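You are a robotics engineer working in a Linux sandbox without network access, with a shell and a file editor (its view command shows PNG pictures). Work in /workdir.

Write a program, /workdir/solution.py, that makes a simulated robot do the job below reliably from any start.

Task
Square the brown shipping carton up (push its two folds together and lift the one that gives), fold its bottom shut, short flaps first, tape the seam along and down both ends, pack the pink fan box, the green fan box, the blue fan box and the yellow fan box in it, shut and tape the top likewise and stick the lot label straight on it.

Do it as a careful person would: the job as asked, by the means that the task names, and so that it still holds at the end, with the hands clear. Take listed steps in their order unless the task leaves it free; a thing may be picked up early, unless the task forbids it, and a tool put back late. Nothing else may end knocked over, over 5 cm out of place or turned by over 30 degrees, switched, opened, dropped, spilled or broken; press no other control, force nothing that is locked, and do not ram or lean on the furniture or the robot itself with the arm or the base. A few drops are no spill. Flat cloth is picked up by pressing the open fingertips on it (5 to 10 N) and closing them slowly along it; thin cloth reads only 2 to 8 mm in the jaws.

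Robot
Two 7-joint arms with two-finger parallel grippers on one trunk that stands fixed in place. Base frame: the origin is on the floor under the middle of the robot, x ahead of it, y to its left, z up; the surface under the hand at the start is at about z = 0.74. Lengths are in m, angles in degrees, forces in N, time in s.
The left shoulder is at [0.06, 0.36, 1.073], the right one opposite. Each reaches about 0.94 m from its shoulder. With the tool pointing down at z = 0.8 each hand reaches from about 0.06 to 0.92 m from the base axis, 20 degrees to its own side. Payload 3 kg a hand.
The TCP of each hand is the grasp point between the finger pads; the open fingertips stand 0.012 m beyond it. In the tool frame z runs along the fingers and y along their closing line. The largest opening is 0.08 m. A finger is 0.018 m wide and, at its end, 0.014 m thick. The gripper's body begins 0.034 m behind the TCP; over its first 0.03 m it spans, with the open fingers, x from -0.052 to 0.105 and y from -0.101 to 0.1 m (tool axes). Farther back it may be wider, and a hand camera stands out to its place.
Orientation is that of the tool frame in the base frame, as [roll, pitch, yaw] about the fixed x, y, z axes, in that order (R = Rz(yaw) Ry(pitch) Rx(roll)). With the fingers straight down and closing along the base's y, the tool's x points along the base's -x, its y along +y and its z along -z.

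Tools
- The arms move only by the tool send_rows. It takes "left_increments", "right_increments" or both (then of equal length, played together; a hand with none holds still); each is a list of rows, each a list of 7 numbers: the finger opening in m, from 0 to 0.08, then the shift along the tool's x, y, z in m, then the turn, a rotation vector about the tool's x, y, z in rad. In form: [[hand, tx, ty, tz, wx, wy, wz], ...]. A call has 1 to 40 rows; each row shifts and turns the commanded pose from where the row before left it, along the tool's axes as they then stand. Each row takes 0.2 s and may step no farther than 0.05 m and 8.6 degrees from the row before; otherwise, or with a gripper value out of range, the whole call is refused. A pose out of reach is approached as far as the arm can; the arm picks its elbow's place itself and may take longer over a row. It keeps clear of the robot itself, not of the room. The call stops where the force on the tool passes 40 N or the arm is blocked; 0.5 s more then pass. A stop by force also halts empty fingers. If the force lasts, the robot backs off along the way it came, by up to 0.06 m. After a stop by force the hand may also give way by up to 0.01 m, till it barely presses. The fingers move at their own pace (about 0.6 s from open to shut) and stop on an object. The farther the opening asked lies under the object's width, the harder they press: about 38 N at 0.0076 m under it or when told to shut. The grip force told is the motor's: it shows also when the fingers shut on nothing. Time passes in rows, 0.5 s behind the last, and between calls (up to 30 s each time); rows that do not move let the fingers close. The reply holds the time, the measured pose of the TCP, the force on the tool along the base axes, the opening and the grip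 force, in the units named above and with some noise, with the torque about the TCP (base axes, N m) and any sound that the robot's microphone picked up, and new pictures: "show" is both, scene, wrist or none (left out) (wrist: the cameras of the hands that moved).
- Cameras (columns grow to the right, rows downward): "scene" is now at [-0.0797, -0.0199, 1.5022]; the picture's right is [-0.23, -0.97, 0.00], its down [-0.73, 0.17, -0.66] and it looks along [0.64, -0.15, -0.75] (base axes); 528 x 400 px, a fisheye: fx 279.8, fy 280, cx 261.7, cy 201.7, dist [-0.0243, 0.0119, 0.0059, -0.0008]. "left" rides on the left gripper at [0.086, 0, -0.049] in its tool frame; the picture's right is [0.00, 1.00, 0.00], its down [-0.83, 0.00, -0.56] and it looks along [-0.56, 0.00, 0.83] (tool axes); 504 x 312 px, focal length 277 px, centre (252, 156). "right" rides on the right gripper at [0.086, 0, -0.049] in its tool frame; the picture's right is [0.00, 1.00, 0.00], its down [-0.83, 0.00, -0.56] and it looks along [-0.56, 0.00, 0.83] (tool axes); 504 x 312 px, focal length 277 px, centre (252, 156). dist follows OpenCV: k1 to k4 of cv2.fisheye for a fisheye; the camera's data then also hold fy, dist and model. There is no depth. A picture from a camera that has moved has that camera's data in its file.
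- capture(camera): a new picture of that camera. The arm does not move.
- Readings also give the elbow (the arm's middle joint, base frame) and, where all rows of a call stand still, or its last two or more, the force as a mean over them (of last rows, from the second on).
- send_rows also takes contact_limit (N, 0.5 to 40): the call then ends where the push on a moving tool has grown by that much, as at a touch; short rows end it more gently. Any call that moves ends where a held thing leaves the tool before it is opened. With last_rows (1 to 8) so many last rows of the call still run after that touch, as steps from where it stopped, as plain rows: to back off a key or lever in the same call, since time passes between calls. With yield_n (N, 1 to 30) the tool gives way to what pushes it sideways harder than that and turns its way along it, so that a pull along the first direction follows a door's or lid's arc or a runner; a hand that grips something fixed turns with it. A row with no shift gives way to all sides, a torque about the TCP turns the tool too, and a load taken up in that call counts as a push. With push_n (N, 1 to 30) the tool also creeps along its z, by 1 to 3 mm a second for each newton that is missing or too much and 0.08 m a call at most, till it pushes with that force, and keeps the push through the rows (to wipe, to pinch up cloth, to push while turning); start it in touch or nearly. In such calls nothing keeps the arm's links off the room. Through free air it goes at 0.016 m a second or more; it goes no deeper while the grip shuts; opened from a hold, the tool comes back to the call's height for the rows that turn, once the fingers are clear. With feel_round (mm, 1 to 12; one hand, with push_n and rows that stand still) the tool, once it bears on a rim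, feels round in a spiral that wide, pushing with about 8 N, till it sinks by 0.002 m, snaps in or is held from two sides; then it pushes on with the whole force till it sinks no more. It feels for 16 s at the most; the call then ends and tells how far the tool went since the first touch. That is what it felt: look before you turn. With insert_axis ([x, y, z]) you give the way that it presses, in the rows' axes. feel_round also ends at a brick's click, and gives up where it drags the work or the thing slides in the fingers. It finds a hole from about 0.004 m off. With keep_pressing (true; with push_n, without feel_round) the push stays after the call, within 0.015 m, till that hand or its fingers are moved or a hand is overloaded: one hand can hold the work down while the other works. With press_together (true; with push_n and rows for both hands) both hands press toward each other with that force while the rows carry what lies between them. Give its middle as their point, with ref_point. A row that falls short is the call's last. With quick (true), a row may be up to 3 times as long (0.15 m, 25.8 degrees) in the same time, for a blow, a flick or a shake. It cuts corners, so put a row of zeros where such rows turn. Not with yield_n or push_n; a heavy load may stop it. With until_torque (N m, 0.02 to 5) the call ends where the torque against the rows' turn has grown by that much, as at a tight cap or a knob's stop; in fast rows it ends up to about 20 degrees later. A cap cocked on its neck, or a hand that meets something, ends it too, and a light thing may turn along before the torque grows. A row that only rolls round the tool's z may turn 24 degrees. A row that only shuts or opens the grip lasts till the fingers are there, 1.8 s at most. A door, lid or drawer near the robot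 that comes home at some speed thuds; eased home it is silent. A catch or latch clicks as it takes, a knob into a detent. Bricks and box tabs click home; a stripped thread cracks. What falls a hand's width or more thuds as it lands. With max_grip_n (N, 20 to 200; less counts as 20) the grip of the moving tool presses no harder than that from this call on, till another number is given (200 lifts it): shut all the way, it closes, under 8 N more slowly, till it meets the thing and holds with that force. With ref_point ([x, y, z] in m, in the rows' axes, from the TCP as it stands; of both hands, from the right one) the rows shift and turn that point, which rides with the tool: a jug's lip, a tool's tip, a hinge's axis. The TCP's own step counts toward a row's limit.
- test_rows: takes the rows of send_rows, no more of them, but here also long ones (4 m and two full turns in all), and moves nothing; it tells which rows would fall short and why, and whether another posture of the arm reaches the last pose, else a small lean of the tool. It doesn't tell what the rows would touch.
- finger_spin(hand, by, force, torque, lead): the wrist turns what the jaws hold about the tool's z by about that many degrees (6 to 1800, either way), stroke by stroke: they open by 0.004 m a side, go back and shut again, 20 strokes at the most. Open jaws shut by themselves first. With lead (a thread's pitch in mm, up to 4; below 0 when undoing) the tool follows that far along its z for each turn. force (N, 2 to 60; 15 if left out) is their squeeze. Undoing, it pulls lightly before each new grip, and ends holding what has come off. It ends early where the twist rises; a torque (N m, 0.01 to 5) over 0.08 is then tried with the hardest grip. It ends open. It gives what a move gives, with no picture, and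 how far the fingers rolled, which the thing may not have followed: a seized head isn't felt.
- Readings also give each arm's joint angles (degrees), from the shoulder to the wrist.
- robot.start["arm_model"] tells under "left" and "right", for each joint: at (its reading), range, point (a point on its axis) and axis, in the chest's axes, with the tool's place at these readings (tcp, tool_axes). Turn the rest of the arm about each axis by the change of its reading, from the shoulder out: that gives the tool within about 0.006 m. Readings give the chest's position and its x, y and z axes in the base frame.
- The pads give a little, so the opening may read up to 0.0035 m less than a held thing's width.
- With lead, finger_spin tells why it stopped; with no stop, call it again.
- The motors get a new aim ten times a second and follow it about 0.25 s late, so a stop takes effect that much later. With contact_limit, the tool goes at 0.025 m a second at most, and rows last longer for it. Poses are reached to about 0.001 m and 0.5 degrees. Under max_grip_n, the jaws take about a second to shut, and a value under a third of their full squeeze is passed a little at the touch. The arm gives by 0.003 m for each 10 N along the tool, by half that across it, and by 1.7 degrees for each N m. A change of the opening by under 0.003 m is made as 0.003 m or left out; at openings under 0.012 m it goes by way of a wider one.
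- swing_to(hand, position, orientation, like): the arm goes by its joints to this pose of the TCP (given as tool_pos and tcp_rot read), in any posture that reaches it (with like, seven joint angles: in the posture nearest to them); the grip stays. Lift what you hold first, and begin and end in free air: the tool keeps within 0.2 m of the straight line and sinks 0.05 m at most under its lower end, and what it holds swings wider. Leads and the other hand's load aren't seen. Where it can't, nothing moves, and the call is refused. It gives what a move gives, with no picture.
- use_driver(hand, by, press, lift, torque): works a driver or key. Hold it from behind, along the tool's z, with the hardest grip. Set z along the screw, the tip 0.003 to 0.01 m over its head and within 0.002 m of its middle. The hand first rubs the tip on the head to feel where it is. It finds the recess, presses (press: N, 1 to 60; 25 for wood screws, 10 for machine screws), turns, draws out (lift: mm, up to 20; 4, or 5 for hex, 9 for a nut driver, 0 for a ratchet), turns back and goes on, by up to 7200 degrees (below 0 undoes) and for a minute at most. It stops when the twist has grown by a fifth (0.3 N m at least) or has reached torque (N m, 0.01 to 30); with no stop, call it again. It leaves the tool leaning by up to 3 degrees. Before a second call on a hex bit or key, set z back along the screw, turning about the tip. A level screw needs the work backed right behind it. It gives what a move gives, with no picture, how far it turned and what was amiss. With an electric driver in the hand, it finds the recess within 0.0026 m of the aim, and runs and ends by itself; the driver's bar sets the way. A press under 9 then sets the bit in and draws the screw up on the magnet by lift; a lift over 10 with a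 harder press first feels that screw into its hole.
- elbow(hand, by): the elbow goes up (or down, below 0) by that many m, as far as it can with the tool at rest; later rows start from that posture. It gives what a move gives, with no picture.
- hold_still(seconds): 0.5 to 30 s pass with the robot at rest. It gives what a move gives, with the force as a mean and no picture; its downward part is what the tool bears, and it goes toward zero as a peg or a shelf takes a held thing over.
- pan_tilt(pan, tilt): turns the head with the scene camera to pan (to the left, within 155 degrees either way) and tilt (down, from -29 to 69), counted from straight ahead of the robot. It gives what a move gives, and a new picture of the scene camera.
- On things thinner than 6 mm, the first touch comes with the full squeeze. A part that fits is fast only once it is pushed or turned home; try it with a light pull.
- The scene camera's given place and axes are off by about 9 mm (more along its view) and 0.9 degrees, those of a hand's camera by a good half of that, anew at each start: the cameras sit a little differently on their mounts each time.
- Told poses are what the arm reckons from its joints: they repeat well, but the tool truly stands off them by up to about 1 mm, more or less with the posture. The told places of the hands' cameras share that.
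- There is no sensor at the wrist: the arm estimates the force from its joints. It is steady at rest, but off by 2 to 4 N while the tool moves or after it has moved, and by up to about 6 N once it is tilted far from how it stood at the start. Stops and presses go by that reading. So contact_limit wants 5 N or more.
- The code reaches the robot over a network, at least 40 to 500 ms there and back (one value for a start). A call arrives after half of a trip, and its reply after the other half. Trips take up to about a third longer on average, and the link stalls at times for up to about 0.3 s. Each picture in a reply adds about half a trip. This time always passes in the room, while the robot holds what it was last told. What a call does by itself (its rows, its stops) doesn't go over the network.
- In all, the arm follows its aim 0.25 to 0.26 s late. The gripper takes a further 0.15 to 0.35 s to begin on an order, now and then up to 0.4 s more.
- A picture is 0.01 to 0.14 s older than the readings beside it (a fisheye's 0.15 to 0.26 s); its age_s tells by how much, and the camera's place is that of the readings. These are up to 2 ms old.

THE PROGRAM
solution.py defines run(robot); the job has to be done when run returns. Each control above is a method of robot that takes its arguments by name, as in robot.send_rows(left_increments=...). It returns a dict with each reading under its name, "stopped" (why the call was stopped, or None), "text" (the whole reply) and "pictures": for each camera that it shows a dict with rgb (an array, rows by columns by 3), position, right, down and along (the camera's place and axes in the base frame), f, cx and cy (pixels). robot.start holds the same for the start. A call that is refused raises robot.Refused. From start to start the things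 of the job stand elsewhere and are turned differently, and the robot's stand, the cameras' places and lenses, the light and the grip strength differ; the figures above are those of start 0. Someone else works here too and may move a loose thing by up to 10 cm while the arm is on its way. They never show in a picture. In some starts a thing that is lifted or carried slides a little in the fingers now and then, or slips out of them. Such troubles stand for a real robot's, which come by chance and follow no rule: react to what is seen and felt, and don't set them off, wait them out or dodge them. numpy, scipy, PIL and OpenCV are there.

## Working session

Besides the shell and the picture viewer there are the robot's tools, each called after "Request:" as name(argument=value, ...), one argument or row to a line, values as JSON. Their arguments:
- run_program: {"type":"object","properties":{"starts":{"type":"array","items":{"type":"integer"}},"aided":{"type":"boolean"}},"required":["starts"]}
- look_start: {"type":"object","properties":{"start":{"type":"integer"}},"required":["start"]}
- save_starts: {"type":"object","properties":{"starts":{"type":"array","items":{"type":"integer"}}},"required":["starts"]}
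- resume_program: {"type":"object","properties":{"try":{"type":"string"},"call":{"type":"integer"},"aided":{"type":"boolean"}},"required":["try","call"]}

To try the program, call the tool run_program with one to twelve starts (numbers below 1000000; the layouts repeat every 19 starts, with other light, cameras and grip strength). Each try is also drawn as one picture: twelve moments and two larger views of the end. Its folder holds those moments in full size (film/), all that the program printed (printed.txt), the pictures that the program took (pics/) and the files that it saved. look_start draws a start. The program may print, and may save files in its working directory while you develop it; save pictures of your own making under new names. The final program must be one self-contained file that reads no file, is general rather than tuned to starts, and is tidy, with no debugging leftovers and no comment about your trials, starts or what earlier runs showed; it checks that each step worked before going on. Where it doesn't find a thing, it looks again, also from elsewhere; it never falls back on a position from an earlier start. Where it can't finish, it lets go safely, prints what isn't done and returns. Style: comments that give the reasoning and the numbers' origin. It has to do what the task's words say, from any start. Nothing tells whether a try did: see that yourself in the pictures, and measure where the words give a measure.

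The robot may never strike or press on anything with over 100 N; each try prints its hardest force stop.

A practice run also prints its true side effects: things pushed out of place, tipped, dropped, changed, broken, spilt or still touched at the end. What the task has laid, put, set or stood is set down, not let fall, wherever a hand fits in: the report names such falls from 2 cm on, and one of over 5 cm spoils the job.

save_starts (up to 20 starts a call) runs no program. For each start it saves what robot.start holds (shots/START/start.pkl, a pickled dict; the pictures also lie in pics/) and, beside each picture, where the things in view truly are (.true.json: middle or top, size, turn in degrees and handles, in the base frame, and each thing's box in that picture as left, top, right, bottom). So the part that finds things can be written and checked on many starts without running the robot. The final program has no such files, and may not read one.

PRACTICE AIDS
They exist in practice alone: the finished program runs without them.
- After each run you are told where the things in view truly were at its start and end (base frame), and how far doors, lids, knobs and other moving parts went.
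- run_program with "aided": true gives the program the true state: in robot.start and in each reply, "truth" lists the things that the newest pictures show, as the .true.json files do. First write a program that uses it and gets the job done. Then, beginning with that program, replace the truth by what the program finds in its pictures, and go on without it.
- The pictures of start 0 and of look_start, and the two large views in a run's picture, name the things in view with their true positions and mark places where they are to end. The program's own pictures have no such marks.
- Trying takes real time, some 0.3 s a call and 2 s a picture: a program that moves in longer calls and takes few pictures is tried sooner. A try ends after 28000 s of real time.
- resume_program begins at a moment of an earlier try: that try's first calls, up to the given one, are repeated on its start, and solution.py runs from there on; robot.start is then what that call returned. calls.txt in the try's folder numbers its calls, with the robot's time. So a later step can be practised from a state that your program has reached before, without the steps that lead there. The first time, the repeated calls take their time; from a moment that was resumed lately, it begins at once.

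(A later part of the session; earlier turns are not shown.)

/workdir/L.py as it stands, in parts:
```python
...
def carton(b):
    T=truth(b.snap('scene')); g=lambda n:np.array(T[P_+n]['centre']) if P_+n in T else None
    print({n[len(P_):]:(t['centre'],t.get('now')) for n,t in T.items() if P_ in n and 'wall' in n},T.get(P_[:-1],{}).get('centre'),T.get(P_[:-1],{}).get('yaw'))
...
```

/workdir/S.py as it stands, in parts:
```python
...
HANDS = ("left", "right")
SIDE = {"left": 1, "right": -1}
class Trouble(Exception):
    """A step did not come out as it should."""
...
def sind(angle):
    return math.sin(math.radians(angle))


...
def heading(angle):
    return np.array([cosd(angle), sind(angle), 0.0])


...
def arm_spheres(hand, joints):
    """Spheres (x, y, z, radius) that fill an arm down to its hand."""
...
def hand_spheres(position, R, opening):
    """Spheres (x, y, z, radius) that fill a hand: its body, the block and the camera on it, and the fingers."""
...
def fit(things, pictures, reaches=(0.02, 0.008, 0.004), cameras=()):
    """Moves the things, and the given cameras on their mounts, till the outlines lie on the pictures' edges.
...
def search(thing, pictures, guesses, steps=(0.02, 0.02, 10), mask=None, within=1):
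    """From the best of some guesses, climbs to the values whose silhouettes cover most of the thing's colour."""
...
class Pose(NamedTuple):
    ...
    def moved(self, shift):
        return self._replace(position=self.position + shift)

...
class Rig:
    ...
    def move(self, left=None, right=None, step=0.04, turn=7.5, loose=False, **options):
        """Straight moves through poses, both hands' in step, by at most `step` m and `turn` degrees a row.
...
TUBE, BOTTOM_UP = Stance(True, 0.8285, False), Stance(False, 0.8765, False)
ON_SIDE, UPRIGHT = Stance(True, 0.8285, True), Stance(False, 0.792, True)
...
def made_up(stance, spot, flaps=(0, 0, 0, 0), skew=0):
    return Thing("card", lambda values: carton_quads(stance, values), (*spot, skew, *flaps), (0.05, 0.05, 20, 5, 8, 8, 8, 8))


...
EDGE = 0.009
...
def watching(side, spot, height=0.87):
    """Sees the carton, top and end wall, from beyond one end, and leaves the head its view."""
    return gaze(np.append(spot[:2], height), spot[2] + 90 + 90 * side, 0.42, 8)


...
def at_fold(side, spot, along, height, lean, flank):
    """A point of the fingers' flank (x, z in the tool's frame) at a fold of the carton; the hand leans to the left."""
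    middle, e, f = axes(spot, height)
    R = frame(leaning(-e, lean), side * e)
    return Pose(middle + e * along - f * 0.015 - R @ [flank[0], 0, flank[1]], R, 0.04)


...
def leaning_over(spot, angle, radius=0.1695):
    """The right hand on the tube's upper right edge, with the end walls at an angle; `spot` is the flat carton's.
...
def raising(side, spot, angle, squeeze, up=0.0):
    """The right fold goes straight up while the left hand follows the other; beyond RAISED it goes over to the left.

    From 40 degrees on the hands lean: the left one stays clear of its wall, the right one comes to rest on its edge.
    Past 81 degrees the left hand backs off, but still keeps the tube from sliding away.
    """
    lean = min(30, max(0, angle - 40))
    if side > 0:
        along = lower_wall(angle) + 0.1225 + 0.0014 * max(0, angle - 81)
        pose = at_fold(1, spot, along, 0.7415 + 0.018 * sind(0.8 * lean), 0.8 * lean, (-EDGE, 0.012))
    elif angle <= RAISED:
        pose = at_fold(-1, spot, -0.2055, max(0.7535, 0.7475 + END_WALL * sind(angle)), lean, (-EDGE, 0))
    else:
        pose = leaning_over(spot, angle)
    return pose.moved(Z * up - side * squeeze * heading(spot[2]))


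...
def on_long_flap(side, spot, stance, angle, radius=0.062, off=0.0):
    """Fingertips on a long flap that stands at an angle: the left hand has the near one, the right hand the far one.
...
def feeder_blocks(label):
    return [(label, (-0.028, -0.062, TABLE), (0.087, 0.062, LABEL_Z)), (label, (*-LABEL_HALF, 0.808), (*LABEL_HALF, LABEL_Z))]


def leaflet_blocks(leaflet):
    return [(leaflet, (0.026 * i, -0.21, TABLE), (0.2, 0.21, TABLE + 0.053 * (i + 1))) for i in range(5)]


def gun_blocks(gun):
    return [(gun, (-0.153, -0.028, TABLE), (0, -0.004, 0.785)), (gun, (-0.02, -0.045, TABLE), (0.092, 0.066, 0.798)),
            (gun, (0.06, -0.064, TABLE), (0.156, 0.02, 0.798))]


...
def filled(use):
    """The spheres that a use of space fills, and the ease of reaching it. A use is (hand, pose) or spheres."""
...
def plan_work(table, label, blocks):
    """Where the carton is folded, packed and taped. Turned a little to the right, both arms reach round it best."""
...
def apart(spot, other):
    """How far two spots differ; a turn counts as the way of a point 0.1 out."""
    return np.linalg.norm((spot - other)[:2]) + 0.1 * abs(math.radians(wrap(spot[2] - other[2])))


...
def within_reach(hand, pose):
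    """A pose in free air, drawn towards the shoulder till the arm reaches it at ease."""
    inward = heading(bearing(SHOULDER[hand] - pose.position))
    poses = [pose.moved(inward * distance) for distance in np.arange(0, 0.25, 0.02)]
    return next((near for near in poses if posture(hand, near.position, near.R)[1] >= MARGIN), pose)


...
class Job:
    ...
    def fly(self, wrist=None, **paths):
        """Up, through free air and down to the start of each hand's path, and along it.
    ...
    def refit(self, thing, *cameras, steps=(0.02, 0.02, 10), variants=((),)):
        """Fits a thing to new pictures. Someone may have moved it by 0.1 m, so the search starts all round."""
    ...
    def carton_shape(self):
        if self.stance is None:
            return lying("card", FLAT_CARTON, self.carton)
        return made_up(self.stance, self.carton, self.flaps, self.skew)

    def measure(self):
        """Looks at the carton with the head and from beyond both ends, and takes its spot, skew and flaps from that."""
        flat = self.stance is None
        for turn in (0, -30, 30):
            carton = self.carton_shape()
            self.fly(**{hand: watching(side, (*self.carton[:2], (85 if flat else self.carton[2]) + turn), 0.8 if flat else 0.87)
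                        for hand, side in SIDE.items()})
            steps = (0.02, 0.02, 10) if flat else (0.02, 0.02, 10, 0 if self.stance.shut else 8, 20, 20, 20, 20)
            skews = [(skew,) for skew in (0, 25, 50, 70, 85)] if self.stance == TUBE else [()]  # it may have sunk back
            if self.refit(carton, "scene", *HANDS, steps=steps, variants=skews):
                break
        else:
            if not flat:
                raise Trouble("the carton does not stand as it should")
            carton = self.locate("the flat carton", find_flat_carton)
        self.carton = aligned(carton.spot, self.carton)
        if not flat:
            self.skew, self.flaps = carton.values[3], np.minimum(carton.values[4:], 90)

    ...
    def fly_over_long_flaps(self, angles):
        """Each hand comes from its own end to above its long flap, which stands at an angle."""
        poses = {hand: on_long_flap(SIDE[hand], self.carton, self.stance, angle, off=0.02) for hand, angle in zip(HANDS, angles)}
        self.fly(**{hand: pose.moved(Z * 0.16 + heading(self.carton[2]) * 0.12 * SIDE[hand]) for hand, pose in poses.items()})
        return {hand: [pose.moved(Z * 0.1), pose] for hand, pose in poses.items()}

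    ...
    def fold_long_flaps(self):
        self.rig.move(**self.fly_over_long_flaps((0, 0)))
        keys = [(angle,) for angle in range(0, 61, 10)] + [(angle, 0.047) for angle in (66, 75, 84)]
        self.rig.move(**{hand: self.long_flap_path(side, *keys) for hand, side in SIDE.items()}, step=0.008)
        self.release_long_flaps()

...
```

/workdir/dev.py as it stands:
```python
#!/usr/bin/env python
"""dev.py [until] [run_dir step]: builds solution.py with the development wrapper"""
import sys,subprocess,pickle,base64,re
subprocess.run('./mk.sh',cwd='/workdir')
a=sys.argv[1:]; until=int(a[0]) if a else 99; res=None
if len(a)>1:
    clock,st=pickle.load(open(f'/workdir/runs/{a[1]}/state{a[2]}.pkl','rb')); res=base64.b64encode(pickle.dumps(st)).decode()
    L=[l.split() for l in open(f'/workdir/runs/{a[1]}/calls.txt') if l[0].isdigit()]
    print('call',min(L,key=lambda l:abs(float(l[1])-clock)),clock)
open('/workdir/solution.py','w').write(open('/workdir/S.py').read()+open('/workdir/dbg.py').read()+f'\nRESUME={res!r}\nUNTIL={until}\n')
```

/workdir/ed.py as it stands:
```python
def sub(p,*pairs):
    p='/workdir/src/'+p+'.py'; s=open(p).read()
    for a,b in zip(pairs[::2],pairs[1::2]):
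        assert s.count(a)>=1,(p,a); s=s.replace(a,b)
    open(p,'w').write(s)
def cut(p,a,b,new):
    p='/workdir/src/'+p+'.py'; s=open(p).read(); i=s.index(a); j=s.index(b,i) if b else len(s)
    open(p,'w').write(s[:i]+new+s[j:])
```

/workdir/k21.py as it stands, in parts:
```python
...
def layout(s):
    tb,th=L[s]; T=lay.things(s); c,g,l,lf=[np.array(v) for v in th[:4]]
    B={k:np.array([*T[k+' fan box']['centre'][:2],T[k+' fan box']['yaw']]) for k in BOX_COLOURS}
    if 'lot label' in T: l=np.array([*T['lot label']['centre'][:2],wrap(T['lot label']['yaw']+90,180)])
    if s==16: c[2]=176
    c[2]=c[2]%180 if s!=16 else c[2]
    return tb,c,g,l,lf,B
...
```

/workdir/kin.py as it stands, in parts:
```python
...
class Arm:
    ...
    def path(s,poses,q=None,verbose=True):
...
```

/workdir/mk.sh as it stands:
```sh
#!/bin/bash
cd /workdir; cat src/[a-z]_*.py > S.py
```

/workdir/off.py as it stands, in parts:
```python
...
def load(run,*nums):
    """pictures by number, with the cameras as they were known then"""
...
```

```bash
cd /workdir && ./mk.sh && cat > k33.py <<'EOF'
from off import *
import re,sys
ST={'square':TUBE,'stand it bottom':TUBE,'short bottom':BOTTOM_UP,'lay it':BOTTOM_UP,'stand it upright':ON_SIDE,'short top':UPRIGHT}
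for run in sys.argv[1:]:
    L=open(f'runs/{run}/log.txt').read().splitlines(); prev=None; last=''; stance=None
    for l in L:
        if l.startswith('STEP'):
            stance=next((v for k,v in ST.items() if k in l),None)
        if l.startswith('FIT card'):
            nums=[int(x) for x in re.findall(r"'p(\d+)_",l)]; v=np.array(l.split('] [')[1].split(']')[0].split(),float)
            if len(nums)==3 and len(v)==8 and prev is not None and len(prev)==8 and 'measure>' not in last and stance:
                P=load(run,*nums); out=[]
                for mode in range(4):
                    t=made_up(stance,prev[:3],np.minimum(prev[4:],90),prev[3])
                    if mode in(1,3): t.spread[3:]=1
                    pp=P if mode<2 else P[:1]
                    search(t,pp,[t.spot]); fit([t],pp); d=t.spot-prev[:3]
                    out.append(f'{np.hypot(*d[:2])*1000:4.0f}mm {d[2]:5.1f}d m{t.match:.2f}')
                print(run,nums[0],stance.on_wall,stance.shut,round(prev[3]),' | '.join(out))
            prev=v
        elif l.startswith('  '): last=l
EOF
python k33.py 065_start4 067_start4 068_start0 068_start3 068_start4 068_start9
```

```text
065_start4 18 True False -1    2mm  -0.3d m0.80 |    0mm  -0.2d m0.81 |    2mm  -0.8d m0.88 |    1mm  -0.8d m0.88
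065_start4 24 False False -4    8mm  -0.0d m0.81 |    7mm  -0.8d m0.72 |    1mm   1.1d m0.89 |    1mm   0.9d m0.88
067_start4 10 False False 3    0mm   1.4d m0.89 |    1mm   1.0d m0.88 |    0mm   1.0d m0.98 |    1mm   1.1d m0.98
067_start4 17 True True -1    3mm  -0.2d m0.77 |    1mm  -0.1d m0.75 |    3mm  -0.2d m0.95 |    2mm  -0.3d m0.96
068_start0 20 True False 73    6mm  -0.2d m0.71 |    4mm  -0.7d m0.71 |    5mm   1.6d m0.90 |    5mm   1.6d m0.88
068_start3 18 True False 73   16mm  -1.2d m0.72 |    9mm   0.2d m0.71 |   11mm   0.2d m0.97 |    9mm  -0.3d m0.85
068_start3 24 True False 73   15mm  -0.8d m0.76 |   15mm   0.3d m0.70 |    9mm   0.4d m0.96 |    1mm  -0.2d m0.85
068_start3 30 True False 73    9mm  -0.1d m0.78 |    9mm  -0.3d m0.81 |    9mm   0.3d m0.96 |    2mm  -0.2d m0.87
068_start3 37 True False 0    2mm   0.5d m0.91 |    2mm   0.5d m0.88 |    1mm  -0.1d m0.91 |    0mm   0.0d m0.90
068_start3 43 False False 0    2mm  -0.3d m0.87 |    1mm   0.1d m0.83 |    5mm   0.8d m0.91 |    4mm   1.5d m0.90
068_start4 24 True False 68    3mm   0.3d m0.78 |    2mm   0.3d m0.77 |   13mm   0.2d m0.84 |   14mm  -0.2d m0.83
068_start4 31 True False -1    2mm  -0.1d m0.82 |    1mm  -0.3d m0.84 |    3mm  -0.4d m0.91 |    2mm  -0.6d m0.93
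068_start4 37 False False -4    9mm  -0.6d m0.66 |    6mm   0.0d m0.65 |    2mm   1.3d m0.87 |    1mm   1.1d m0.88
068_start9 26 True False 69    1mm  -0.3d m0.69 |    1mm  -0.3d m0.75 |    9mm  -0.0d m0.80 |    1mm  -0.3d m0.80
068_start9 33 True False 0    1mm  -0.3d m0.83 |    1mm  -0.0d m0.85 |    2mm  -0.5d m0.87 |    1mm  -0.3d m0.88
068_start9 39 False False -2    9mm   5.0d m0.76 |    9mm   2.3d m0.77 |    1mm   1.7d m0.92 |    1mm   1.7d m0.90
068_start9 45 False False 2   10mm   2.1d m0.78 |    9mm   1.9d m0.76 |    3mm   1.4d m0.89 |    3mm   1.7d m0.91
```

```bash
cd /workdir && cat > /tmp/p.py <<'EOF'
from ed import *
sub('e_poses',
'''        pose = at_fold(1, spot, along, 0.7415 + 0.018 * sind(0.8 * lean), 0.8 * lean, (-EDGE, 0.012))
''','''        # Leaning fingertips that rub on the table dig in, so they rise by 0.002 once the wall gives them a hold.
        height = np.interp(angle, (20, 40), (0.7415, 0.7435)) + 2 * EDGE * sind(0.8 * lean)
        pose = at_fold(1, spot, along, height, 0.8 * lean, (-EDGE, 0.012))
''',
'''        pose = leaning_over(spot, angle)
    return''','''        pose = leaning_over(spot, angle, np.interp(angle, (82, 102), (0.179, 0.1695)))  # pressed sooner, the fold jams
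    return''')
sub('g_job',
'''            self.fly(**{hand: watching(side, (*self.carton[:2], (85 if flat else self.carton[2]) + turn), 0.8 if flat else 0.87)
                        for hand, side in SIDE.items()})
''','''            seen_as = (*self.carton[:2], (85 if flat else self.carton[2]) + turn)
            self.fly(**{hand: within_reach(hand, watching(side, seen_as, 0.8 if flat else 0.87)) for hand, side in SIDE.items()})
''',
'''        carton = self.carton_shape()
        if self.refit(carton, "scene", *HANDS) and apart(carton.spot, self.carton) > 0.015:
            self.carton = carton.spot
            raise Trouble("the carton has been moved")
''','''        carton = self.carton_shape()
        carton.spread[3:] = 1
        if not (self.refit(carton, "scene") or self.refit(carton, "scene", *HANDS)) or apart(carton.spot, self.carton) > 0.02:
            raise Trouble("the carton is not where it was")
''',
'''        self.rig.move(**self.fly_over_long_flaps((0, 0)))
''','''        for hand, descent in self.fly_over_long_flaps((0, 0)).items():
            self.rig.move(**{hand: descent})
''')
EOF
python /tmp/p.py && ./dev.py
```

```text
(no output)
```

Request:
run_program(
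  starts=[4,9,3,0,1,2],
  aided=true,
)

```text
start 4: the program ran to its end; ended at 1143 s after 466 calls; force stops 0; side effects: none; picture: runs/071_start4/film.png
truly, at the start (base frame, m): brown shipping carton middle [0.545, -0.085, 0.742], turned -90.0 degrees; pink fan box middle [0.51, 0.115, 0.759], turned 0.0 degrees; brown shipping carton inside top [0.5, -0.085, 0.828], turned -90.0 degrees; green fan box middle [0.643, 0.307, 0.759], turned 76.0 degrees; blue fan box middle [0.512, 0.334, 0.759], turned 163.0 degrees; yellow fan box middle [0.744, 0.33, 0.759], turned -110.0 degrees; lot label middle [0.695, 0.13, 0.815], turned -90.0 degrees; brown shipping carton left wall middle [0.545, -0.05, 0.749], turned to 2.0 degrees (shut 90.0, open 0.0); brown shipping carton left bottom flap middle [0.455, -0.05, 0.749], turned to 0.0 degrees (shut 90.0, open 0.0); brown shipping carton front bottom flap middle [0.451, -0.085, 0.742], turned to 0.0 degrees (shut 90.0, open 0.0); brown shipping carton left top flap middle [0.635, -0.05, 0.749], turned to 0.0 degrees (shut 90.0, open 0.0); brown shipping carton back wall middle [0.545, -0.255, 0.752], turned to 178.0 degrees (shut 90.0, open 0.0); brown shipping carton front top flap middle [0.639, -0.085, 0.742], turned to 0.0 degrees (shut 90.0, open 0.0); brown shipping carton back bottom flap middle [0.451, -0.255, 0.752], turned to 0.0 degrees (shut 90.0, open 0.0); brown shipping carton back top flap middle [0.639, -0.255, 0.752], turned to 0.0 degrees (shut 90.0, open 0.0); label feeder middle [0.721, 0.13, 0.777], turned -90.0 degrees
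truly, at the end (base frame, m): brown shipping carton middle [0.561, -0.217, 0.792], turned -101.0 degrees; pink fan box middle [0.471, -0.299, 0.766], turned -11.0 degrees; green fan box middle [0.506, -0.11, 0.766], turned -9.0 degrees; blue fan box middle [0.481, -0.255, 0.766], turned -11.0 degrees; yellow fan box middle [0.496, -0.177, 0.765], turned 169.0 degrees; lot label middle [0.695, 0.13, 0.815], turned -90.0 degrees; brown shipping carton right top flap middle [0.46, -0.279, 0.842], turned to 86.7 degrees (shut 90.0, open 0.0)
truly, parts that move: brown shipping carton left wall turns from 90 (shut) to 0 (open) degrees: 2 at the start, 2 to 134.3 on the way, 89.1 at the end; brown shipping carton left bottom flap turns from 90 (shut) to 0 (open) degrees: 0 at the start, 0 to 152.2 on the way, 89.8 at the end; brown shipping carton front bottom flap turns from 90 (shut) to 0 (open) degrees: 0 at the start, 0 to 90.4 on the way, 90.2 at the end; brown shipping carton left top flap turns from 90 (shut) to 0 (open) degrees: 0 at the start, 0 to 95.7 on the way, 87.9 at the end; brown shipping carton back wall turns from 90 (shut) to 0 (open) degrees: 178 at the start, 45.7 to 178 on the way, 90.9 at the end; brown shipping carton front top flap turns from 90 (shut) to 0 (open) degrees: 0 at the start, 0 to 90.3 on the way, 50.4 at the end; brown shipping carton back bottom flap turns from 90 (shut) to 0 (open) degrees: 0 at the start, 0 to 90.4 on the way, 90 at the end; brown shipping carton back top flap turns from 90 (shut) to 0 (open) degrees: 0 at the start, 0 to 2 on the way, 1.1 at the end
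Trying again because a move ended early (left hand out of reach, approached as far as the arm can).
Trying again because a move ended early (left hand out of reach, approached as far as the arm can).
Trying again because a move ended early (left hand out of reach, approached as far as the arm can).
TROUBLE in 13 fold the long top flaps : a move ended early (left hand out of reach, approached as far as the arm can)

start 9: the program ran to its end; ended at 1320 s after 555 calls; force stops 0; side effects: none; picture: runs/071_start9/film.png
truly, at the start (base frame, m): brown shipping carton middle [0.595, -0.135, 0.742], turned -90.0 degrees; pink fan box middle [0.56, 0.065, 0.759], turned 0.0 degrees; brown shipping carton inside top [0.55, -0.135, 0.828], turned -90.0 degrees; green fan box middle [0.56, 0.143, 0.759], turned 2.0 degrees; blue fan box middle [0.563, 0.295, 0.759], turned -121.0 degrees; yellow fan box middle [0.692, 0.221, 0.759], turned 57.0 degrees; lot label middle [0.745, 0.08, 0.815], turned -90.0 degrees; brown shipping carton left wall middle [0.595, -0.1, 0.749], turned to 2.0 degrees (shut 90.0, open 0.0); brown shipping carton back wall middle [0.595, -0.305, 0.752], turned to 178.0 degrees (shut 90.0, open 0.0); brown shipping carton front bottom flap middle [0.501, -0.135, 0.742], turned to 0.0 degrees (shut 90.0, open 0.0); brown shipping carton left bottom flap middle [0.505, -0.1, 0.749], turned to 0.0 degrees (shut 90.0, open 0.0); brown shipping carton back bottom flap middle [0.501, -0.305, 0.752], turned to 0.0 degrees (shut 90.0, open 0.0); brown shipping carton front top flap middle [0.689, -0.135, 0.742], turned to 0.0 degrees (shut 90.0, open 0.0); brown shipping carton left top flap middle [0.685, -0.1, 0.749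], turned to 0.0 degrees (shut 90.0, open 0.0); brown shipping carton back top flap middle [0.689, -0.305, 0.752], turned to 0.0 degrees (shut 90.0, open 0.0); label feeder middle [0.771, 0.08, 0.777], turned -90.0 degrees
truly, at the end (base frame, m): brown shipping carton middle [0.609, -0.213, 0.792], turned -100.0 degrees; pink fan box middle [0.519, -0.293, 0.766], turned -12.0 degrees; green fan box middle [0.549, -0.108, 0.766], turned -5.0 degrees; blue fan box middle [0.528, -0.249, 0.766], turned 168.0 degrees; yellow fan box middle [0.541, -0.174, 0.765], turned -10.0 degrees; lot label middle [0.745, 0.08, 0.815], turned -90.0 degrees; brown shipping carton back top flap middle [0.438, -0.184, 0.886], turned to 1.1 degrees (shut 90.0, open 0.0); brown shipping carton front top flap middle [0.576, -0.207, 0.871], turned to 50.3 degrees (shut 90.0, open 0.0); brown shipping carton left top flap middle [0.537, -0.121, 0.841], turned to 87.8 degrees (shut 90.0, open 0.0); brown shipping carton right top flap middle [0.509, -0.276, 0.842], turned to 86.8 degrees (shut 90.0, open 0.0); brown shipping carton back wall middle [0.437, -0.184, 0.792], turned to 90.7 degrees (shut 90.0, open 0.0); brown shipping carton left wall middle [0.544, -0.078, 0.792], turned to 89.3 degrees (shut 90.0, open 0.0); brown shipping carton right wall middle [0.502, -0.318, 0.792], turned to 89.3 degrees (shut 90.0, open 0.0); brown shipping carton right bottom flap middle [0.509, -0.276, 0.745], turned to 89.8 degrees (shut 90.0, open 0.0)
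truly, parts that move: brown shipping carton left wall turns from 90 (shut) to 0 (open) degrees: 2 at the start, 2 to 134.1 on the way, 89.3 at the end; brown shipping carton back wall turns from 90 (shut) to 0 (open) degrees: 178 at the start, 45.9 to 178 on the way, 90.7 at the end; brown shipping carton front bottom flap turns from 90 (shut) to 0 (open) degrees: 0 at the start, 0 to 90.4 on the way, 90.2 at the end; brown shipping carton left bottom flap turns from 90 (shut) to 0 (open) degrees: 0 at the start, 0 to 150.4 on the way, 89.8 at the end; brown shipping carton back bottom flap turns from 90 (shut) to 0 (open) degrees: 0 at the start, 0 to 90.4 on the way, 90 at the end; brown shipping carton front top flap turns from 90 (shut) to 0 (open) degrees: 0 at the start, 0 to 90.3 on the way, 50.3 at the end; brown shipping carton left top flap turns from 90 (shut) to 0 (open) degrees: 0 at the start, 0 to 93.2 on the way, 87.8 at the end; brown shipping carton back top flap turns from 90 (shut) to 0 (open) degrees: 0 at the start, -0.7 to 1.9 on the way, 1.1 at the end
Trying again because the tape does not hold the seam.
The blue fan box slipped out of the fingers.
Trying again because a move ended early (left hand out of reach, approached as far as the arm can).
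Trying again because a move ended early (left hand out of reach, approached as far as the arm can).
Trying again because a move ended early (left hand out of reach, approached as far as the arm can).
TROUBLE in 13 fold the long top flaps : a move ended early (left hand out of reach, approached as far as the arm can)

start 3: the program ran to its end; ended at 1079 s after 430 calls; force stops 0; side effects: none; picture: runs/071_start3/film.png
truly, at the start (base frame, m): pink fan box middle [0.436, 0.089, 0.759], turned 3.0 degrees; brown shipping carton inside top [0.468, -0.108, 0.828], turned -93.0 degrees; green fan box middle [0.597, 0.103, 0.759], turned -99.0 degrees; blue fan box middle [0.509, 0.209, 0.759], turned 102.0 degrees; yellow fan box middle [0.648, 0.31, 0.759], turned 150.0 degrees; lot label middle [0.684, 0.078, 0.815], turned -84.0 degrees; brown shipping carton back wall middle [0.504, -0.28, 0.752], turned to 178.0 degrees (shut 90.0, open 0.0); brown shipping carton back top flap middle [0.598, -0.284, 0.752], turned to 0.0 degrees (shut 90.0, open 0.0); brown shipping carton front top flap middle [0.606, -0.115, 0.742], turned to 0.0 degrees (shut 90.0, open 0.0); brown shipping carton left top flap middle [0.604, -0.079, 0.749], turned to 0.0 degrees (shut 90.0, open 0.0); brown shipping carton left wall middle [0.514, -0.075, 0.749], turned to 2.0 degrees (shut 90.0, open 0.0); brown shipping carton back bottom flap middle [0.41, -0.275, 0.752], turned to 0.0 degrees (shut 90.0, open 0.0); brown shipping carton front bottom flap middle [0.418, -0.106, 0.742], turned to 0.0 degrees (shut 90.0, open 0.0); brown shipping carton left bottom flap middle [0.424, -0.071, 0.749], turned to 0.0 degrees (shut 90.0, open 0.0); label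 feeder middle [0.71, 0.081, 0.777], turned -84.0 degrees; leaflet middle [0.892, -0.296, 0.873], turned -87.0 degrees
truly, at the end (base frame, m): brown shipping carton middle [0.384, -0.181, 0.876], turned -101.0 degrees; pink fan box middle [0.391, 0.17, 0.759], turned 90.0 degrees; brown shipping carton inside top [0.469, -0.198, 0.921], turned -101.0 degrees; green fan box middle [0.615, 0.2, 0.759], turned -97.0 degrees; blue fan box middle [0.509, 0.209, 0.759], turned 102.0 degrees; yellow fan box middle [0.648, 0.31, 0.759], turned 150.0 degrees; lot label middle [0.684, 0.078, 0.815], turned -84.0 degrees; brown shipping carton right wall middle [0.446, -0.317, 0.876], turned to 90.2 degrees (shut 90.0, open 0.0); brown shipping carton right bottom flap middle [0.454, -0.275, 0.92], turned to 93.8 degrees (shut 90.0, open 0.0); red tape gun middle [0.543, -0.568, 0.769], turned 29.0 degrees
truly, parts that move: brown shipping carton back wall turns from 90 (shut) to 0 (open) degrees: 178 at the start, 45.3 to 178 on the way, 89.8 at the end; brown shipping carton back top flap turns from 90 (shut) to 0 (open) degrees: 0 at the start, 0 to 1.4 on the way, 0.7 at the end; brown shipping carton front top flap turns from 90 (shut) to 0 (open) degrees: 0 at the start, 0 to 5.1 on the way, 1.7 at the end; brown shipping carton left top flap turns from 90 (shut) to 0 (open) degrees: 0 at the start, 0 to 0 on the way, -0 at the end; brown shipping carton left wall turns from 90 (shut) to 0 (open) degrees: 2 at the start, 2 to 134.7 on the way, 90.2 at the end; brown shipping carton back bottom flap turns from 90 (shut) to 0 (open) degrees: 0 at the start, 0 to 90.5 on the way, 90.5 at the end; brown shipping carton front bottom flap turns from 90 (shut) to 0 (open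) degrees: 0 at the start, 0 to 90.5 on the way, 90.5 at the end; brown shipping carton left bottom flap turns from 90 (shut) to 0 (open) degrees: 0 at the start, 0 to 154.1 on the way, 94.2 at the end
Trying again because a move ended early (left hand out of reach, approached as far as the arm can).
Trying again because a move ended early (left hand out of reach, approached as far as the arm can).
Trying again because the tape does not hold the seam.
Trying again because the tape does not hold the seam.
Trying again because the tape does not hold the seam.
TROUBLE in 5 tape the bottom : the tape does not hold the seam

start 0: the program ran to its end; ended at 961 s after 388 calls; force stops 0; side effects: none; picture: runs/071_start0/film.png
truly, at the start (base frame, m): pink fan box middle [0.613, -0.118, 0.759], turned -167.0 degrees; brown shipping carton inside top [0.474, -0.298, 0.828], turned -88.0 degrees; green fan box middle [0.51, -0.023, 0.759], turned 9.0 degrees; blue fan box middle [0.646, 0.09, 0.759], turned 178.0 degrees; yellow fan box middle [0.855, 0.087, 0.759], turned -49.0 degrees; lot label middle [0.762, -0.162, 0.815], turned -75.0 degrees; brown shipping carton back wall middle [0.526, -0.466, 0.752], turned to 178.0 degrees (shut 90.0, open 0.0); brown shipping carton back bottom flap middle [0.432, -0.47, 0.752], turned to 0.0 degrees (shut 90.0, open 0.0); brown shipping carton left wall middle [0.517, -0.261, 0.749], turned to 2.0 degrees (shut 90.0, open 0.0); brown shipping carton front bottom flap middle [0.425, -0.3, 0.742], turned to 0.0 degrees (shut 90.0, open 0.0); brown shipping carton left bottom flap middle [0.427, -0.265, 0.749], turned to 0.0 degrees (shut 90.0, open 0.0); brown shipping carton back top flap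 middle [0.62, -0.462, 0.752], turned to 0.0 degrees (shut 90.0, open 0.0); brown shipping carton front top flap middle [0.612, -0.292, 0.742], turned to 0.0 degrees (shut 90.0, open 0.0); brown shipping carton left top flap middle [0.607, -0.257, 0.749], turned to 0.0 degrees (shut 90.0, open 0.0); label feeder middle [0.787, -0.156, 0.777], turned -75.0 degrees
truly, at the end (base frame, m): brown shipping carton middle [0.449, -0.169, 0.876], turned -109.0 degrees; pink fan box middle [0.6, 0.2, 0.759], turned -180.0 degrees; brown shipping carton inside top [0.531, -0.198, 0.921], turned -109.0 degrees; green fan box middle [0.48, 0.051, 0.759], turned 90.0 degrees; blue fan box middle [0.646, 0.09, 0.759], turned 178.0 degrees; yellow fan box middle [0.855, 0.087, 0.759], turned -49.0 degrees; lot label middle [0.762, -0.162, 0.815], turned -75.0 degrees; brown shipping carton right wall middle [0.49, -0.315, 0.876], turned to 88.7 degrees (shut 90.0, open 0.0); brown shipping carton right bottom flap middle [0.505, -0.274, 0.922], turned to 91.5 degrees (shut 90.0, open 0.0)
truly, parts that move: brown shipping carton back wall turns from 90 (shut) to 0 (open) degrees: 178 at the start, 46.6 to 178 on the way, 91.3 at the end; brown shipping carton back bottom flap turns from 90 (shut) to 0 (open) degrees: 0 at the start, 0 to 90.4 on the way, 90.4 at the end; brown shipping carton left wall turns from 90 (shut) to 0 (open) degrees: 2 at the start, 2 to 133.4 on the way, 88.7 at the end; brown shipping carton front bottom flap turns from 90 (shut) to 0 (open) degrees: 0 at the start, 0 to 90.3 on the way, 90.3 at the end; brown shipping carton left bottom flap turns from 90 (shut) to 0 (open) degrees: 0 at the start, 0 to 150.1 on the way, 91.3 at the end; brown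 shipping carton back top flap turns from 90 (shut) to 0 (open) degrees: 0 at the start, -0.2 to 1.4 on the way, 0.2 at the end; brown shipping carton front top flap turns from 90 (shut) to 0 (open) degrees: 0 at the start, 0 to 3.8 on the way, 2.2 at the end; brown shipping carton left top flap turns from 90 (shut) to 0 (open) degrees: 0 at the start, 0 to 0 on the way, 0 at the end
Trying again because the tape gun does not sit in the hand as it should.
Trying again because the tape does not hold the seam.
Trying again because the tape does not hold the seam.
TROUBLE in 5 tape the bottom : the tape does not hold the seam

start 1: the program ran to its end; ended at 1001 s after 420 calls; force stops 0; side effects: none; picture: runs/071_start1/film.png
truly, at the start (base frame, m): brown shipping carton middle [0.462, -0.144, 0.742], turned -88.0 degrees; pink fan box middle [0.398, 0.064, 0.759], turned 102.0 degrees; brown shipping carton inside top [0.417, -0.145, 0.828], turned -88.0 degrees; green fan box middle [0.539, 0.058, 0.759], turned -1.0 degrees; blue fan box middle [0.525, 0.198, 0.759], turned 21.0 degrees; yellow fan box middle [0.72, 0.128, 0.759], turned -143.0 degrees; lot label middle [0.678, -0.048, 0.815], turned -76.0 degrees; brown shipping carton back top flap middle [0.561, -0.31, 0.752], turned to 0.0 degrees (shut 90.0, open 0.0); brown shipping carton front top flap middle [0.555, -0.141, 0.742], turned to 0.0 degrees (shut 90.0, open 0.0); brown shipping carton left top flap middle [0.55, -0.106, 0.749], turned to 0.0 degrees (shut 90.0, open 0.0); label feeder middle [0.703, -0.042, 0.777], turned -76.0 degrees; leaflet middle [0.894, -0.254, 0.873], turned -88.0 degrees; brown shipping carton back wall middle [0.467, -0.313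, 0.752], turned to 178.0 degrees (shut 90.0, open 0.0); brown shipping carton left wall middle [0.461, -0.108, 0.749], turned to 2.0 degrees (shut 90.0, open 0.0); brown shipping carton back bottom flap middle [0.373, -0.316, 0.752], turned to 0.0 degrees (shut 90.0, open 0.0); brown shipping carton front bottom flap middle [0.368, -0.146, 0.742], turned to 0.0 degrees (shut 90.0, open 0.0)
truly, at the end (base frame, m): brown shipping carton middle [0.389, -0.138, 0.876], turned -105.0 degrees; pink fan box middle [0.422, 0.29, 0.759], turned -180.0 degrees; brown shipping carton inside top [0.472, -0.161, 0.921], turned -105.0 degrees; green fan box middle [0.599, 0.322, 0.759], turned 0.0 degrees; blue fan box middle [0.525, 0.198, 0.759], turned 21.0 degrees; yellow fan box middle [0.72, 0.128, 0.759], turned -143.0 degrees; lot label middle [0.678, -0.048, 0.815], turned -76.0 degrees; brown shipping carton right wall middle [0.439, -0.28, 0.876], turned to 88.8 degrees (shut 90.0, open 0.0); red tape gun middle [0.498, -0.597, 0.769], turned 6.0 degrees; brown shipping carton right bottom flap middle [0.452, -0.239, 0.921], turned to 92.3 degrees (shut 90.0, open 0.0)
truly, parts that move: brown shipping carton back top flap turns from 90 (shut) to 0 (open) degrees: 0 at the start, -0.2 to 0.9 on the way, 0.7 at the end; brown shipping carton front top flap turns from 90 (shut) to 0 (open) degrees: 0 at the start, 0 to 6 on the way, 2 at the end; brown shipping carton left top flap turns from 90 (shut) to 0 (open) degrees: 0 at the start, 0 to 0 on the way, 0 at the end; brown shipping carton back wall turns from 90 (shut) to 0 (open) degrees: 178 at the start, 46.2 to 178 on the way, 91.2 at the end; brown shipping carton left wall turns from 90 (shut) to 0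 (open) degrees: 2 at the start, 2 to 133.8 on the way, 88.8 at the end; brown shipping carton back bottom flap turns from 90 (shut) to 0 (open) degrees: 0 at the start, 0 to 90.4 on the way, 90.4 at the end; brown shipping carton front bottom flap turns from 90 (shut) to 0 (open) degrees: 0 at the start, 0 to 90.4 on the way, 90.4 at the end; brown shipping carton left bottom flap turns from 90 (shut) to 0 (open) degrees: 0 at the start, 0 to 150.4 on the way, 91.6 at the end
Trying again because a move ended early (left hand out of reach, approached as far as the arm can).
Trying again because the tape does not hold the seam.
Trying again because the tape does not hold the seam.
Trying again because the tape does not hold the seam.
TROUBLE in 5 tape the bottom : the tape does not hold the seam

start 2: the program ran to its end; ended at 176 s after 102 calls; force stops 0; side effects: none; picture: runs/071_start2/film.png
truly, at the start (base frame, m): pink fan box middle [0.568, -0.053, 0.759], turned 172.0 degrees; brown shipping carton inside top [0.656, -0.262, 0.828], turned -89.0 degrees; green fan box middle [0.562, 0.035, 0.759], turned -10.0 degrees; blue fan box middle [0.626, 0.207, 0.759], turned -40.0 degrees; yellow fan box middle [0.84, 0.187, 0.759], turned -49.0 degrees; lot label middle [0.775, 0.003, 0.815], turned -65.0 degrees; brown shipping carton left bottom flap middle [0.609, -0.227, 0.749], turned to 0.0 degrees (shut 90.0, open 0.0); brown shipping carton front bottom flap middle [0.606, -0.263, 0.742], turned to 0.0 degrees (shut 90.0, open 0.0); brown shipping carton left wall middle [0.699, -0.225, 0.749], turned to 2.0 degrees (shut 90.0, open 0.0); brown shipping carton back bottom flap middle [0.61, -0.432, 0.752], turned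 to 0.0 degrees (shut 90.0, open 0.0); brown shipping carton left top flap middle [0.789, -0.223, 0.749], turned to 0.0 degrees (shut 90.0, open 0.0); brown shipping carton back wall middle [0.704, -0.43, 0.752], turned to 178.0 degrees (shut 90.0, open 0.0); brown shipping carton front top flap middle [0.794, -0.258, 0.742], turned to 0.0 degrees (shut 90.0, open 0.0); brown shipping carton back top flap middle [0.798, -0.428, 0.752], turned to 0.0 degrees (shut 90.0, open 0.0); label feeder middle [0.799, 0.013, 0.777], turned -65.0 degrees; leaflet middle [0.987, -0.401, 0.873], turned -90.0 degrees
truly, at the end (base frame, m): brown shipping carton middle [0.7, -0.261, 0.742], turned -89.0 degrees; pink fan box middle [0.723, 0.288, 0.759], turned 180.0 degrees; brown shipping carton inside top [0.656, -0.262, 0.828], turned -89.0 degrees; green fan box middle [0.511, 0.139, 0.759], turned -90.0 degrees; blue fan box middle [0.626, 0.207, 0.759], turned -40.0 degrees; yellow fan box middle [0.84, 0.187, 0.759], turned -49.0 degrees; lot label middle [0.775, 0.003, 0.815], turned -65.0 degrees
truly, parts that move: brown shipping carton left bottom flap turns from 90 (shut) to 0 (open) degrees: 0 at the start, 0 to 0 on the way, 0 at the end; brown shipping carton front bottom flap turns from 90 (shut) to 0 (open) degrees: 0 at the start, 0 to 0 on the way, 0 at the end; brown shipping carton left wall turns from 90 (shut) to 0 (open) degrees: 2 at the start, 2 to 2 on the way, 2 at the end; brown shipping carton back bottom flap turns from 90 (shut) to 0 (open) degrees: 0 at the start, 0 to 0 on the way, 0 at the end; brown shipping carton left top flap turns from 90 (shut) to 0 (open) degrees: 0 at the start, 0 to 0 on the way, 0 at the end; brown shipping carton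 back wall turns from 90 (shut) to 0 (open) degrees: 178 at the start, 178 to 178 on the way, 178 at the end; brown shipping carton front top flap turns from 90 (shut) to 0 (open) degrees: 0 at the start, 0 to 0 on the way, 0 at the end; brown shipping carton back top flap turns from 90 (shut) to 0 (open) degrees: 0 at the start, 0 to 0 on the way, 0 at the end
Trying again because the left arm cannot reach [ 0.72 -0.26  0.78].
Trying again because the left arm cannot reach [ 0.72 -0.26  0.78].
Trying again because the left arm cannot reach [ 0.72 -0.26  0.78].
TROUBLE in 1 square the carton up : the left arm cannot reach [ 0.72 -0.26  0.78]
```

```bash
cd /workdir; for s in 4 9 3 0 1 2; do echo == $s; grep -h "^STEP\|LETGO\|TROUBLE" runs/071_start$s/log.txt | sed -E 's/ cpu.*//; s/^STEP ([0-9]+) [a-z ]+/S\1:/; s/.*Trouble: //' | tr '\n' ' ' | cut -c1-900; echo; done; grep -h -B2 "LETGO.*out of reach" runs/071_start{4,3,1}/log.txt | cut -c1-420 | grep SHORT
```

```text
== 4
S0:0.0 S1:59.6 S2:215.2 S3:266.3 S4:314.6 S5:364.3 S6:524.0 S7:577.1 S8:631.0 S9:706.7 S10:783.3 S11:861.5 S12:928.7 S13:980.3 a move ended early (left hand out of reach, approached as far as the arm can) ['fold_long_top_flaps:1678', 'move:517'] a move ended early (left hand out of reach, approached as far as the arm can) ['fold_long_top_flaps:1678', 'move:517'] a move ended early (left hand out of reach, approached as far as the arm can) ['fold_long_top_flaps:1678', 'move:517'] a move ended early (left hand out of reach, approached as far as the arm can) ['fold_long_top_flaps:1678', 'move:517'] TROUBLE a move ended early (left hand out of reach, approached as far as the arm can) 

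== 9
S0:0.0 S1:56.5 S2:219.3 S3:269.6 S4:316.5 S5:363.2 the tape does not hold the seam ['tape:1772'] S6:691.5 S7:741.6 S8:791.7 S9:865.3 S10:937.8 S11:1048.2 S12:1112.0 S13:1163.6 a move ended early (left hand out of reach, approached as far as the arm can) ['fold_long_top_flaps:1678', 'move:517'] a move ended early (left hand out of reach, approached as far as the arm can) ['fold_long_top_flaps:1678', 'move:517'] a move ended early (left hand out of reach, approached as far as the arm can) ['fold_long_top_flaps:1678', 'move:517'] a move ended early (left hand out of reach, approached as far as the arm can) ['fold_long_top_flaps:1678', 'move:517'] TROUBLE a move ended early (left hand out of reach, approached as far as the arm can) 

== 3
S0:0.0 S1:56.1 S2:189.7 S3:237.6 S4:284.2 a move ended early (left hand out of reach, approached as far as the arm can) ['fold_long_flaps:1642', 'move:517'] a move ended early (left hand out of reach, approached as far as the arm can) ['fold_long_flaps:1642', 'move:517'] S5:414.9 the tape does not hold the seam ['tape:1772'] the tape does not hold the seam ['tape:1772'] the tape does not hold the seam ['tape:1772'] the tape does not hold the seam ['tape:1772'] TROUBLE the tape does not hold the seam 

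== 0
S0:0.0 S1:50.9 S2:190.4 S3:239.1 S4:283.1 S5:328.9 the tape gun does not sit in the hand as it should ['tape:1766', 'measure_hold:1720'] the tape does not hold the seam ['tape:1772'] the tape does not hold the seam ['tape:1772'] the tape does not hold the seam ['tape:1772'] TROUBLE the tape does not hold the seam 

== 1
S0:0.0 S1:48.4 S2:186.9 S3:232.6 S4:276.6 a move ended early (left hand out of reach, approached as far as the arm can) ['fold_long_flaps:1642', 'move:517'] S5:359.2 the tape does not hold the seam ['tape:1772'] the tape does not hold the seam ['tape:1772'] the tape does not hold the seam ['tape:1772'] the tape does not hold the seam ['tape:1772'] TROUBLE the tape does not hold the seam 

== 2
S0:0.0 S1:50.5 the left arm cannot reach [ 0.72 -0.26  0.78] ['square_up:1532', 'make_room:1524', 'drag:1505'] the left arm cannot reach [ 0.72 -0.26  0.78] ['square_up:1532', 'make_room:1524', 'drag:1505'] the left arm cannot reach [ 0.72 -0.26  0.78] ['square_up:1532', 'make_room:1524', 'drag:1505'] the left arm cannot reach [ 0.72 -0.26  0.78] ['square_up:1532', 'make_room:1524', 'drag:1505'] TROUBLE the left arm cannot reach [ 0.72 -0.26  0.78] 

  1000.7 send_ attempt>fold_long_top_flaps:1678 L [ 0.365 -0.142  1.036] F[ 0  3 -1] o0.060 J[ 49   7  11 116  -6  54  52]   SHORT left hand out of reach, approached as far as the arm can row 5 (row 5: the arm would meet the other arm; short by 0.022 m and 0.0 degrees)
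  1042.8 send_ attempt>fold_long_top_flaps:1678 L [ 0.364 -0.145  1.034] F[ 0  4 -1] o0.060 J[ 53   8   7 116  -6  54  53]   SHORT left hand out of reach, approached as far as the arm can row 5 (row 5: the arm would meet the other arm; short by 0.018 m and 0.0 degrees)
  1084.6 send_ attempt>fold_long_top_flaps:1678 L [ 0.364 -0.145  1.034] F[-1  4  0] o0.060 J[ 52   8   8 116  -6  54  52]   SHORT left hand out of reach, approached as far as the arm can row 5 (row 5: the arm would meet the other arm; short by 0.018 m and 0.0 degrees)
  1127.7 send_ attempt>fold_long_top_flaps:1678 L [ 0.364 -0.146  1.033] F[ 0  2 -1] o0.060 J[ 56   8   4 115  -5  54  52]   SHORT left hand out of reach, approached as far as the arm can row 5 (row 5: the arm would meet the other arm; short by 0.017 m and 0.0 degrees)
  304.2 send_ attempt>fold_long_flaps:1642 L [ 0.357 -0.177  1.   ] F[0 0 0] o0.060 J[ 61  14   1 112  -5  51  54] R [ 0.583 -0.221  1.   ] F[ 0 -1 -1] o0.060 J[ -53   16   71  121  -15   59 -144]   SHORT left hand out of reach, approached as far as the arm can row 1 (row 1: the arm would meet the other arm; short by 0.004 m and 0.0 degrees)
  345.1 send_ attempt>fold_long_flaps:1642 L [ 0.358 -0.177  1.   ] F[0 2 0] o0.060 J[ 61  14   1 112  -6  51  54] R [ 0.582 -0.22   0.999] F[1 0 0] o0.060 J[ -54   17   72  121  -16   59 -142]   SHORT left hand out of reach, approached as far as the arm can row 1 (row 1: the arm would meet the other arm; short by 0.003 m and 0.0 degrees)
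  293.6 send_ attempt>fold_long_flaps:1642 L [ 0.366 -0.131  1.   ] F[0 0 1] o0.060 J[ 54   8   5 120  -6  48  47] R [ 0.573 -0.188  0.999] F[1 0 1] o0.060 J[ -23    8   42  122   -3   57 -144]   SHORT left hand out of reach, approached as far as the arm can row 2 (row 2: the arm would meet the other arm; short by 0.003 m and 0.0 degrees)
```

```bash
cd /workdir && grep -h -B4 "LETGO.*out of reach" runs/071_start4/log.txt | head -4 | cut -c1-200; cat k21.py; cat > k34.py <<'EOF'
from off import *
def arm(h,q,pos,R,o=0.06): return np.concatenate([arm_spheres(h,np.array(q,float)),hand_spheres(np.array(pos),R,o)])
def agap(A,B):
    d=np.linalg.norm(A[:,None,:3]-B[None,:,:3],axis=2)-A[:,3:4]-B[None,:,3]; i,j=np.unravel_index(d.argmin(),d.shape); return round(d.min(),3),int(i),int(j)
if __name__=='__main__':
  for ql,qr in (([61,14,1,112,-5,51,54],[-53,16,71,121,-15,59,-144]),([54,8,5,120,-6,48,47],[-23,8,42,122,-3,57,-144])):
    print(agap(arm_spheres('left',np.array(ql,float)),arm_spheres('right',np.array(qr,float))))
EOF
python k34.py
```

```text
  990.7 send_ fly_over_long_flaps>fly:1301 L [ 0.38  -0.063  1.076] F[-1  2 -2] o0.060 J[ 46  -5   8 125  -3  57  44] R [ 0.538 -0.337  1.077] F[ 0 -1 -1] o0.059 J[  16   -3  -14  119    3   79 -168] 
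  994.7 send_ attempt>fold_long_top_flaps:1676 R [ 0.561 -0.219  0.917] F[ 2  0 -1] o0.059 J[  24   15  -10  122   11   58 -163]  
  998.8 send_ attempt>fold_long_top_flaps:1677 R [ 0.51  -0.21   0.859] F[ 1 -4 15] o0.059 J[  23   19   -8  125   15   60 -165]  
  1000.7 send_ attempt>fold_long_top_flaps:1678 L [ 0.365 -0.142  1.036] F[ 0  3 -1] o0.060 J[ 49   7  11 116  -6  54  52]   SHORT left hand out of reach, approached as far as the arm can row 5 (row 5
from k19 import *
import time,sys
def layout(s):
    tb,th=L[s]; T=lay.things(s); c,g,l,lf=[np.array(v) for v in th[:4]]
    B={k:np.array([*T[k+' fan box']['centre'][:2],T[k+' fan box']['yaw']]) for k in BOX_COLOURS}
    if 'lot label' in T: l=np.array([*T['lot label']['centre'][:2],wrap(T['lot label']['yaw']+90,180)])
    if s==16: c[2]=176
    c[2]=c[2]%180 if s!=16 else c[2]
    return tb,c,g,l,lf,B
if __name__=='__main__':
  ims=[]
  for s in (map(int,sys.argv[1:]) if sys.argv[1:] else range(19)):
    tb,c,g,l,lf,B=layout(s); blocks=feeder_blocks(l)+leaflet_blocks(lf)+gun_blocks(g); t0=time.time(); P=layout_polys(tb,[c,g,l,lf,*B.values()])
    try:
        W=plan_work(tb,l,blocks); sc=list(trials(work_uses(W),blocks)); t1=time.time()
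        P.append((rect(W,-.124,.124,-.0885,.0885),(255,0,255)))
        print(s,'W',W.round(2),round(depth_on(tb,W),2),round(min(sc),2),np.argmin(sc),'nose',round(gap(nose_use(W),feeder_blocks(l)),3),round(t1-t0,1),end=' | ')
        Q=plan_squaring(c,W,tb,blocks); sc=list(trials(squaring_uses(Q,W),blocks)); P.append((rect(Q,-.206,.206,-.1365,.1365),(255,200,0)))
        print('Q',Q.round(2),round(min(sc),2),np.argmin(sc),round(time.time()-t1,1),end=' | ')
        if Q is not c: print([v.round(2) for v in plan_drag(c,Q,tb,blocks)[1:-1]],end='')
        K=plan_labelling(W,l,tb,blocks); print(' K',(K-W).round(2)[:2],round(min(filled(('left',peeling(l,p)))[1] for p in(-.035,0,.115)),1)); P.append((rect(K,-.124,.124,-.0885,.0885),(0,200,0)))
    except Trouble as e: print(s,e)
    ims.append(plan_img(P,str(s)))
  mont(ims,4)
(np.float64(0.001), 18, 17)
(np.float64(-0.009), 18, 17)
```

```bash
cd /workdir && cat > k35.py <<'EOF'
from k21 import *
import os
def works():
    if os.path.exists('works.pkl'): return pickle.load(open('works.pkl','rb'))
    W={}
    for s in range(19):
        tb,c,g,l,lf,B=layout(s); W[s]=plan_work(tb,l,feeder_blocks(l)+leaflet_blocks(lf)+gun_blocks(g))
    pickle.dump(W,open('works.pkl','wb')); return W
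def pair(pl,pr):
    A,B=filled(('left',pl))[0],filled(('right',pr))[0]
    return (np.linalg.norm(A[:,None,:3]-B[None,:,:3],axis=2)-A[:,3:4]-B[None,:,3]).min()
if __name__=='__main__':
  W=works(); print({s:tuple(w.round(2).tolist()) for s,w in W.items()})
  for a,b in ((0,0),(0.03,0.03),(0.04,0.04),(0.05,0),(0,0.05)):
    out=[]
    for s,w in W.items():
        e=heading(w[2]); g=[]
        P=lambda side,st,*k,**kw:on_long_flap(side,w,st,*k,**kw).moved(e*(a if side>0 else -b))
        g.append(min(pair(P(1,BOTTOM_UP,0,off=0.02).moved(Z*z),P(-1,BOTTOM_UP,0,off=0.02).moved(Z*z)) for z in (0,0.1)))
        g.append(min(pair(P(1,BOTTOM_UP,an),P(-1,BOTTOM_UP,an)) for an in (0,20,40,60)))
        g.append(min(pair(P(1,UPRIGHT,0,off=0.02).moved(Z*z),P(-1,UPRIGHT,90,0.05)) for z in (0,0.05,0.1)))
        g.append(min(pair(P(1,UPRIGHT,an),P(-1,UPRIGHT,90,0.05)) for an in (0,20,40,60)))
        out.append(g)
    out=np.array(out); print(a,b,'min',out.min(0).round(3),'median',np.median(out,0).round(3),'s4',out[4].round(3),'s3',out[3].round(3))
EOF
python k35.py
```

```text
{0: (0.52, -0.2, 70.0), 1: (0.47, -0.18, 80.0), 2: (0.6, -0.16, 90.0), 3: (0.47, -0.2, 80.0), 4: (0.48, -0.18, 80.0), 5: (0.58, -0.18, 80.0), 6: (0.57, -0.18, 80.0), 7: (0.5, -0.2, 70.0), 8: (0.52, -0.2, 70.0), 9: (0.5, -0.2, 75.0), 10: (0.52, -0.2, 70.0), 11: (0.51, -0.2, 80.0), 12: (0.48, -0.2, 75.0), 13: (0.5, -0.18, 85.0), 14: (0.54, -0.2, 85.0), 15: (0.56, -0.2, 70.0), 16: (0.43, -0.2, 90.0), 17: (0.54, -0.16, 75.0), 18: (0.59, -0.16, 80.0)}
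0 0 min [-0.051 -0.07  -0.038 -0.049] median [-0.038 -0.042 -0.013 -0.02 ] s4 [-0.039 -0.044 -0.01  -0.02 ] s3 [-0.038 -0.042 -0.006 -0.016]
0.03 0.03 min [-0.029 -0.042 -0.026 -0.035] median [-0.007 -0.003  0.004 -0.005] s4 [-0.007 -0.003  0.003 -0.006] s3 [-0.007 -0.012  0.006 -0.003]
0.04 0.04 min [-0.023 -0.035 -0.013 -0.021] median [0.01  0.004 0.015 0.007] s4 [0.01  0.004 0.014 0.006] s3 [0.01  0.005 0.017 0.008]
0.05 0 min [-0.036 -0.052 -0.026 -0.035] median [-0.005 -0.011  0.004 -0.005] s4 [-0.005 -0.012  0.002 -0.007] s3 [-0.005 -0.011  0.006 -0.004]
0 0.05 min [-0.043 -0.059 -0.033 -0.044] median [-0.015 -0.02  -0.001 -0.01 ] s4 [-0.015 -0.02  -0.    -0.01 ] s3 [-0.024 -0.027 -0.001 -0.011]
```

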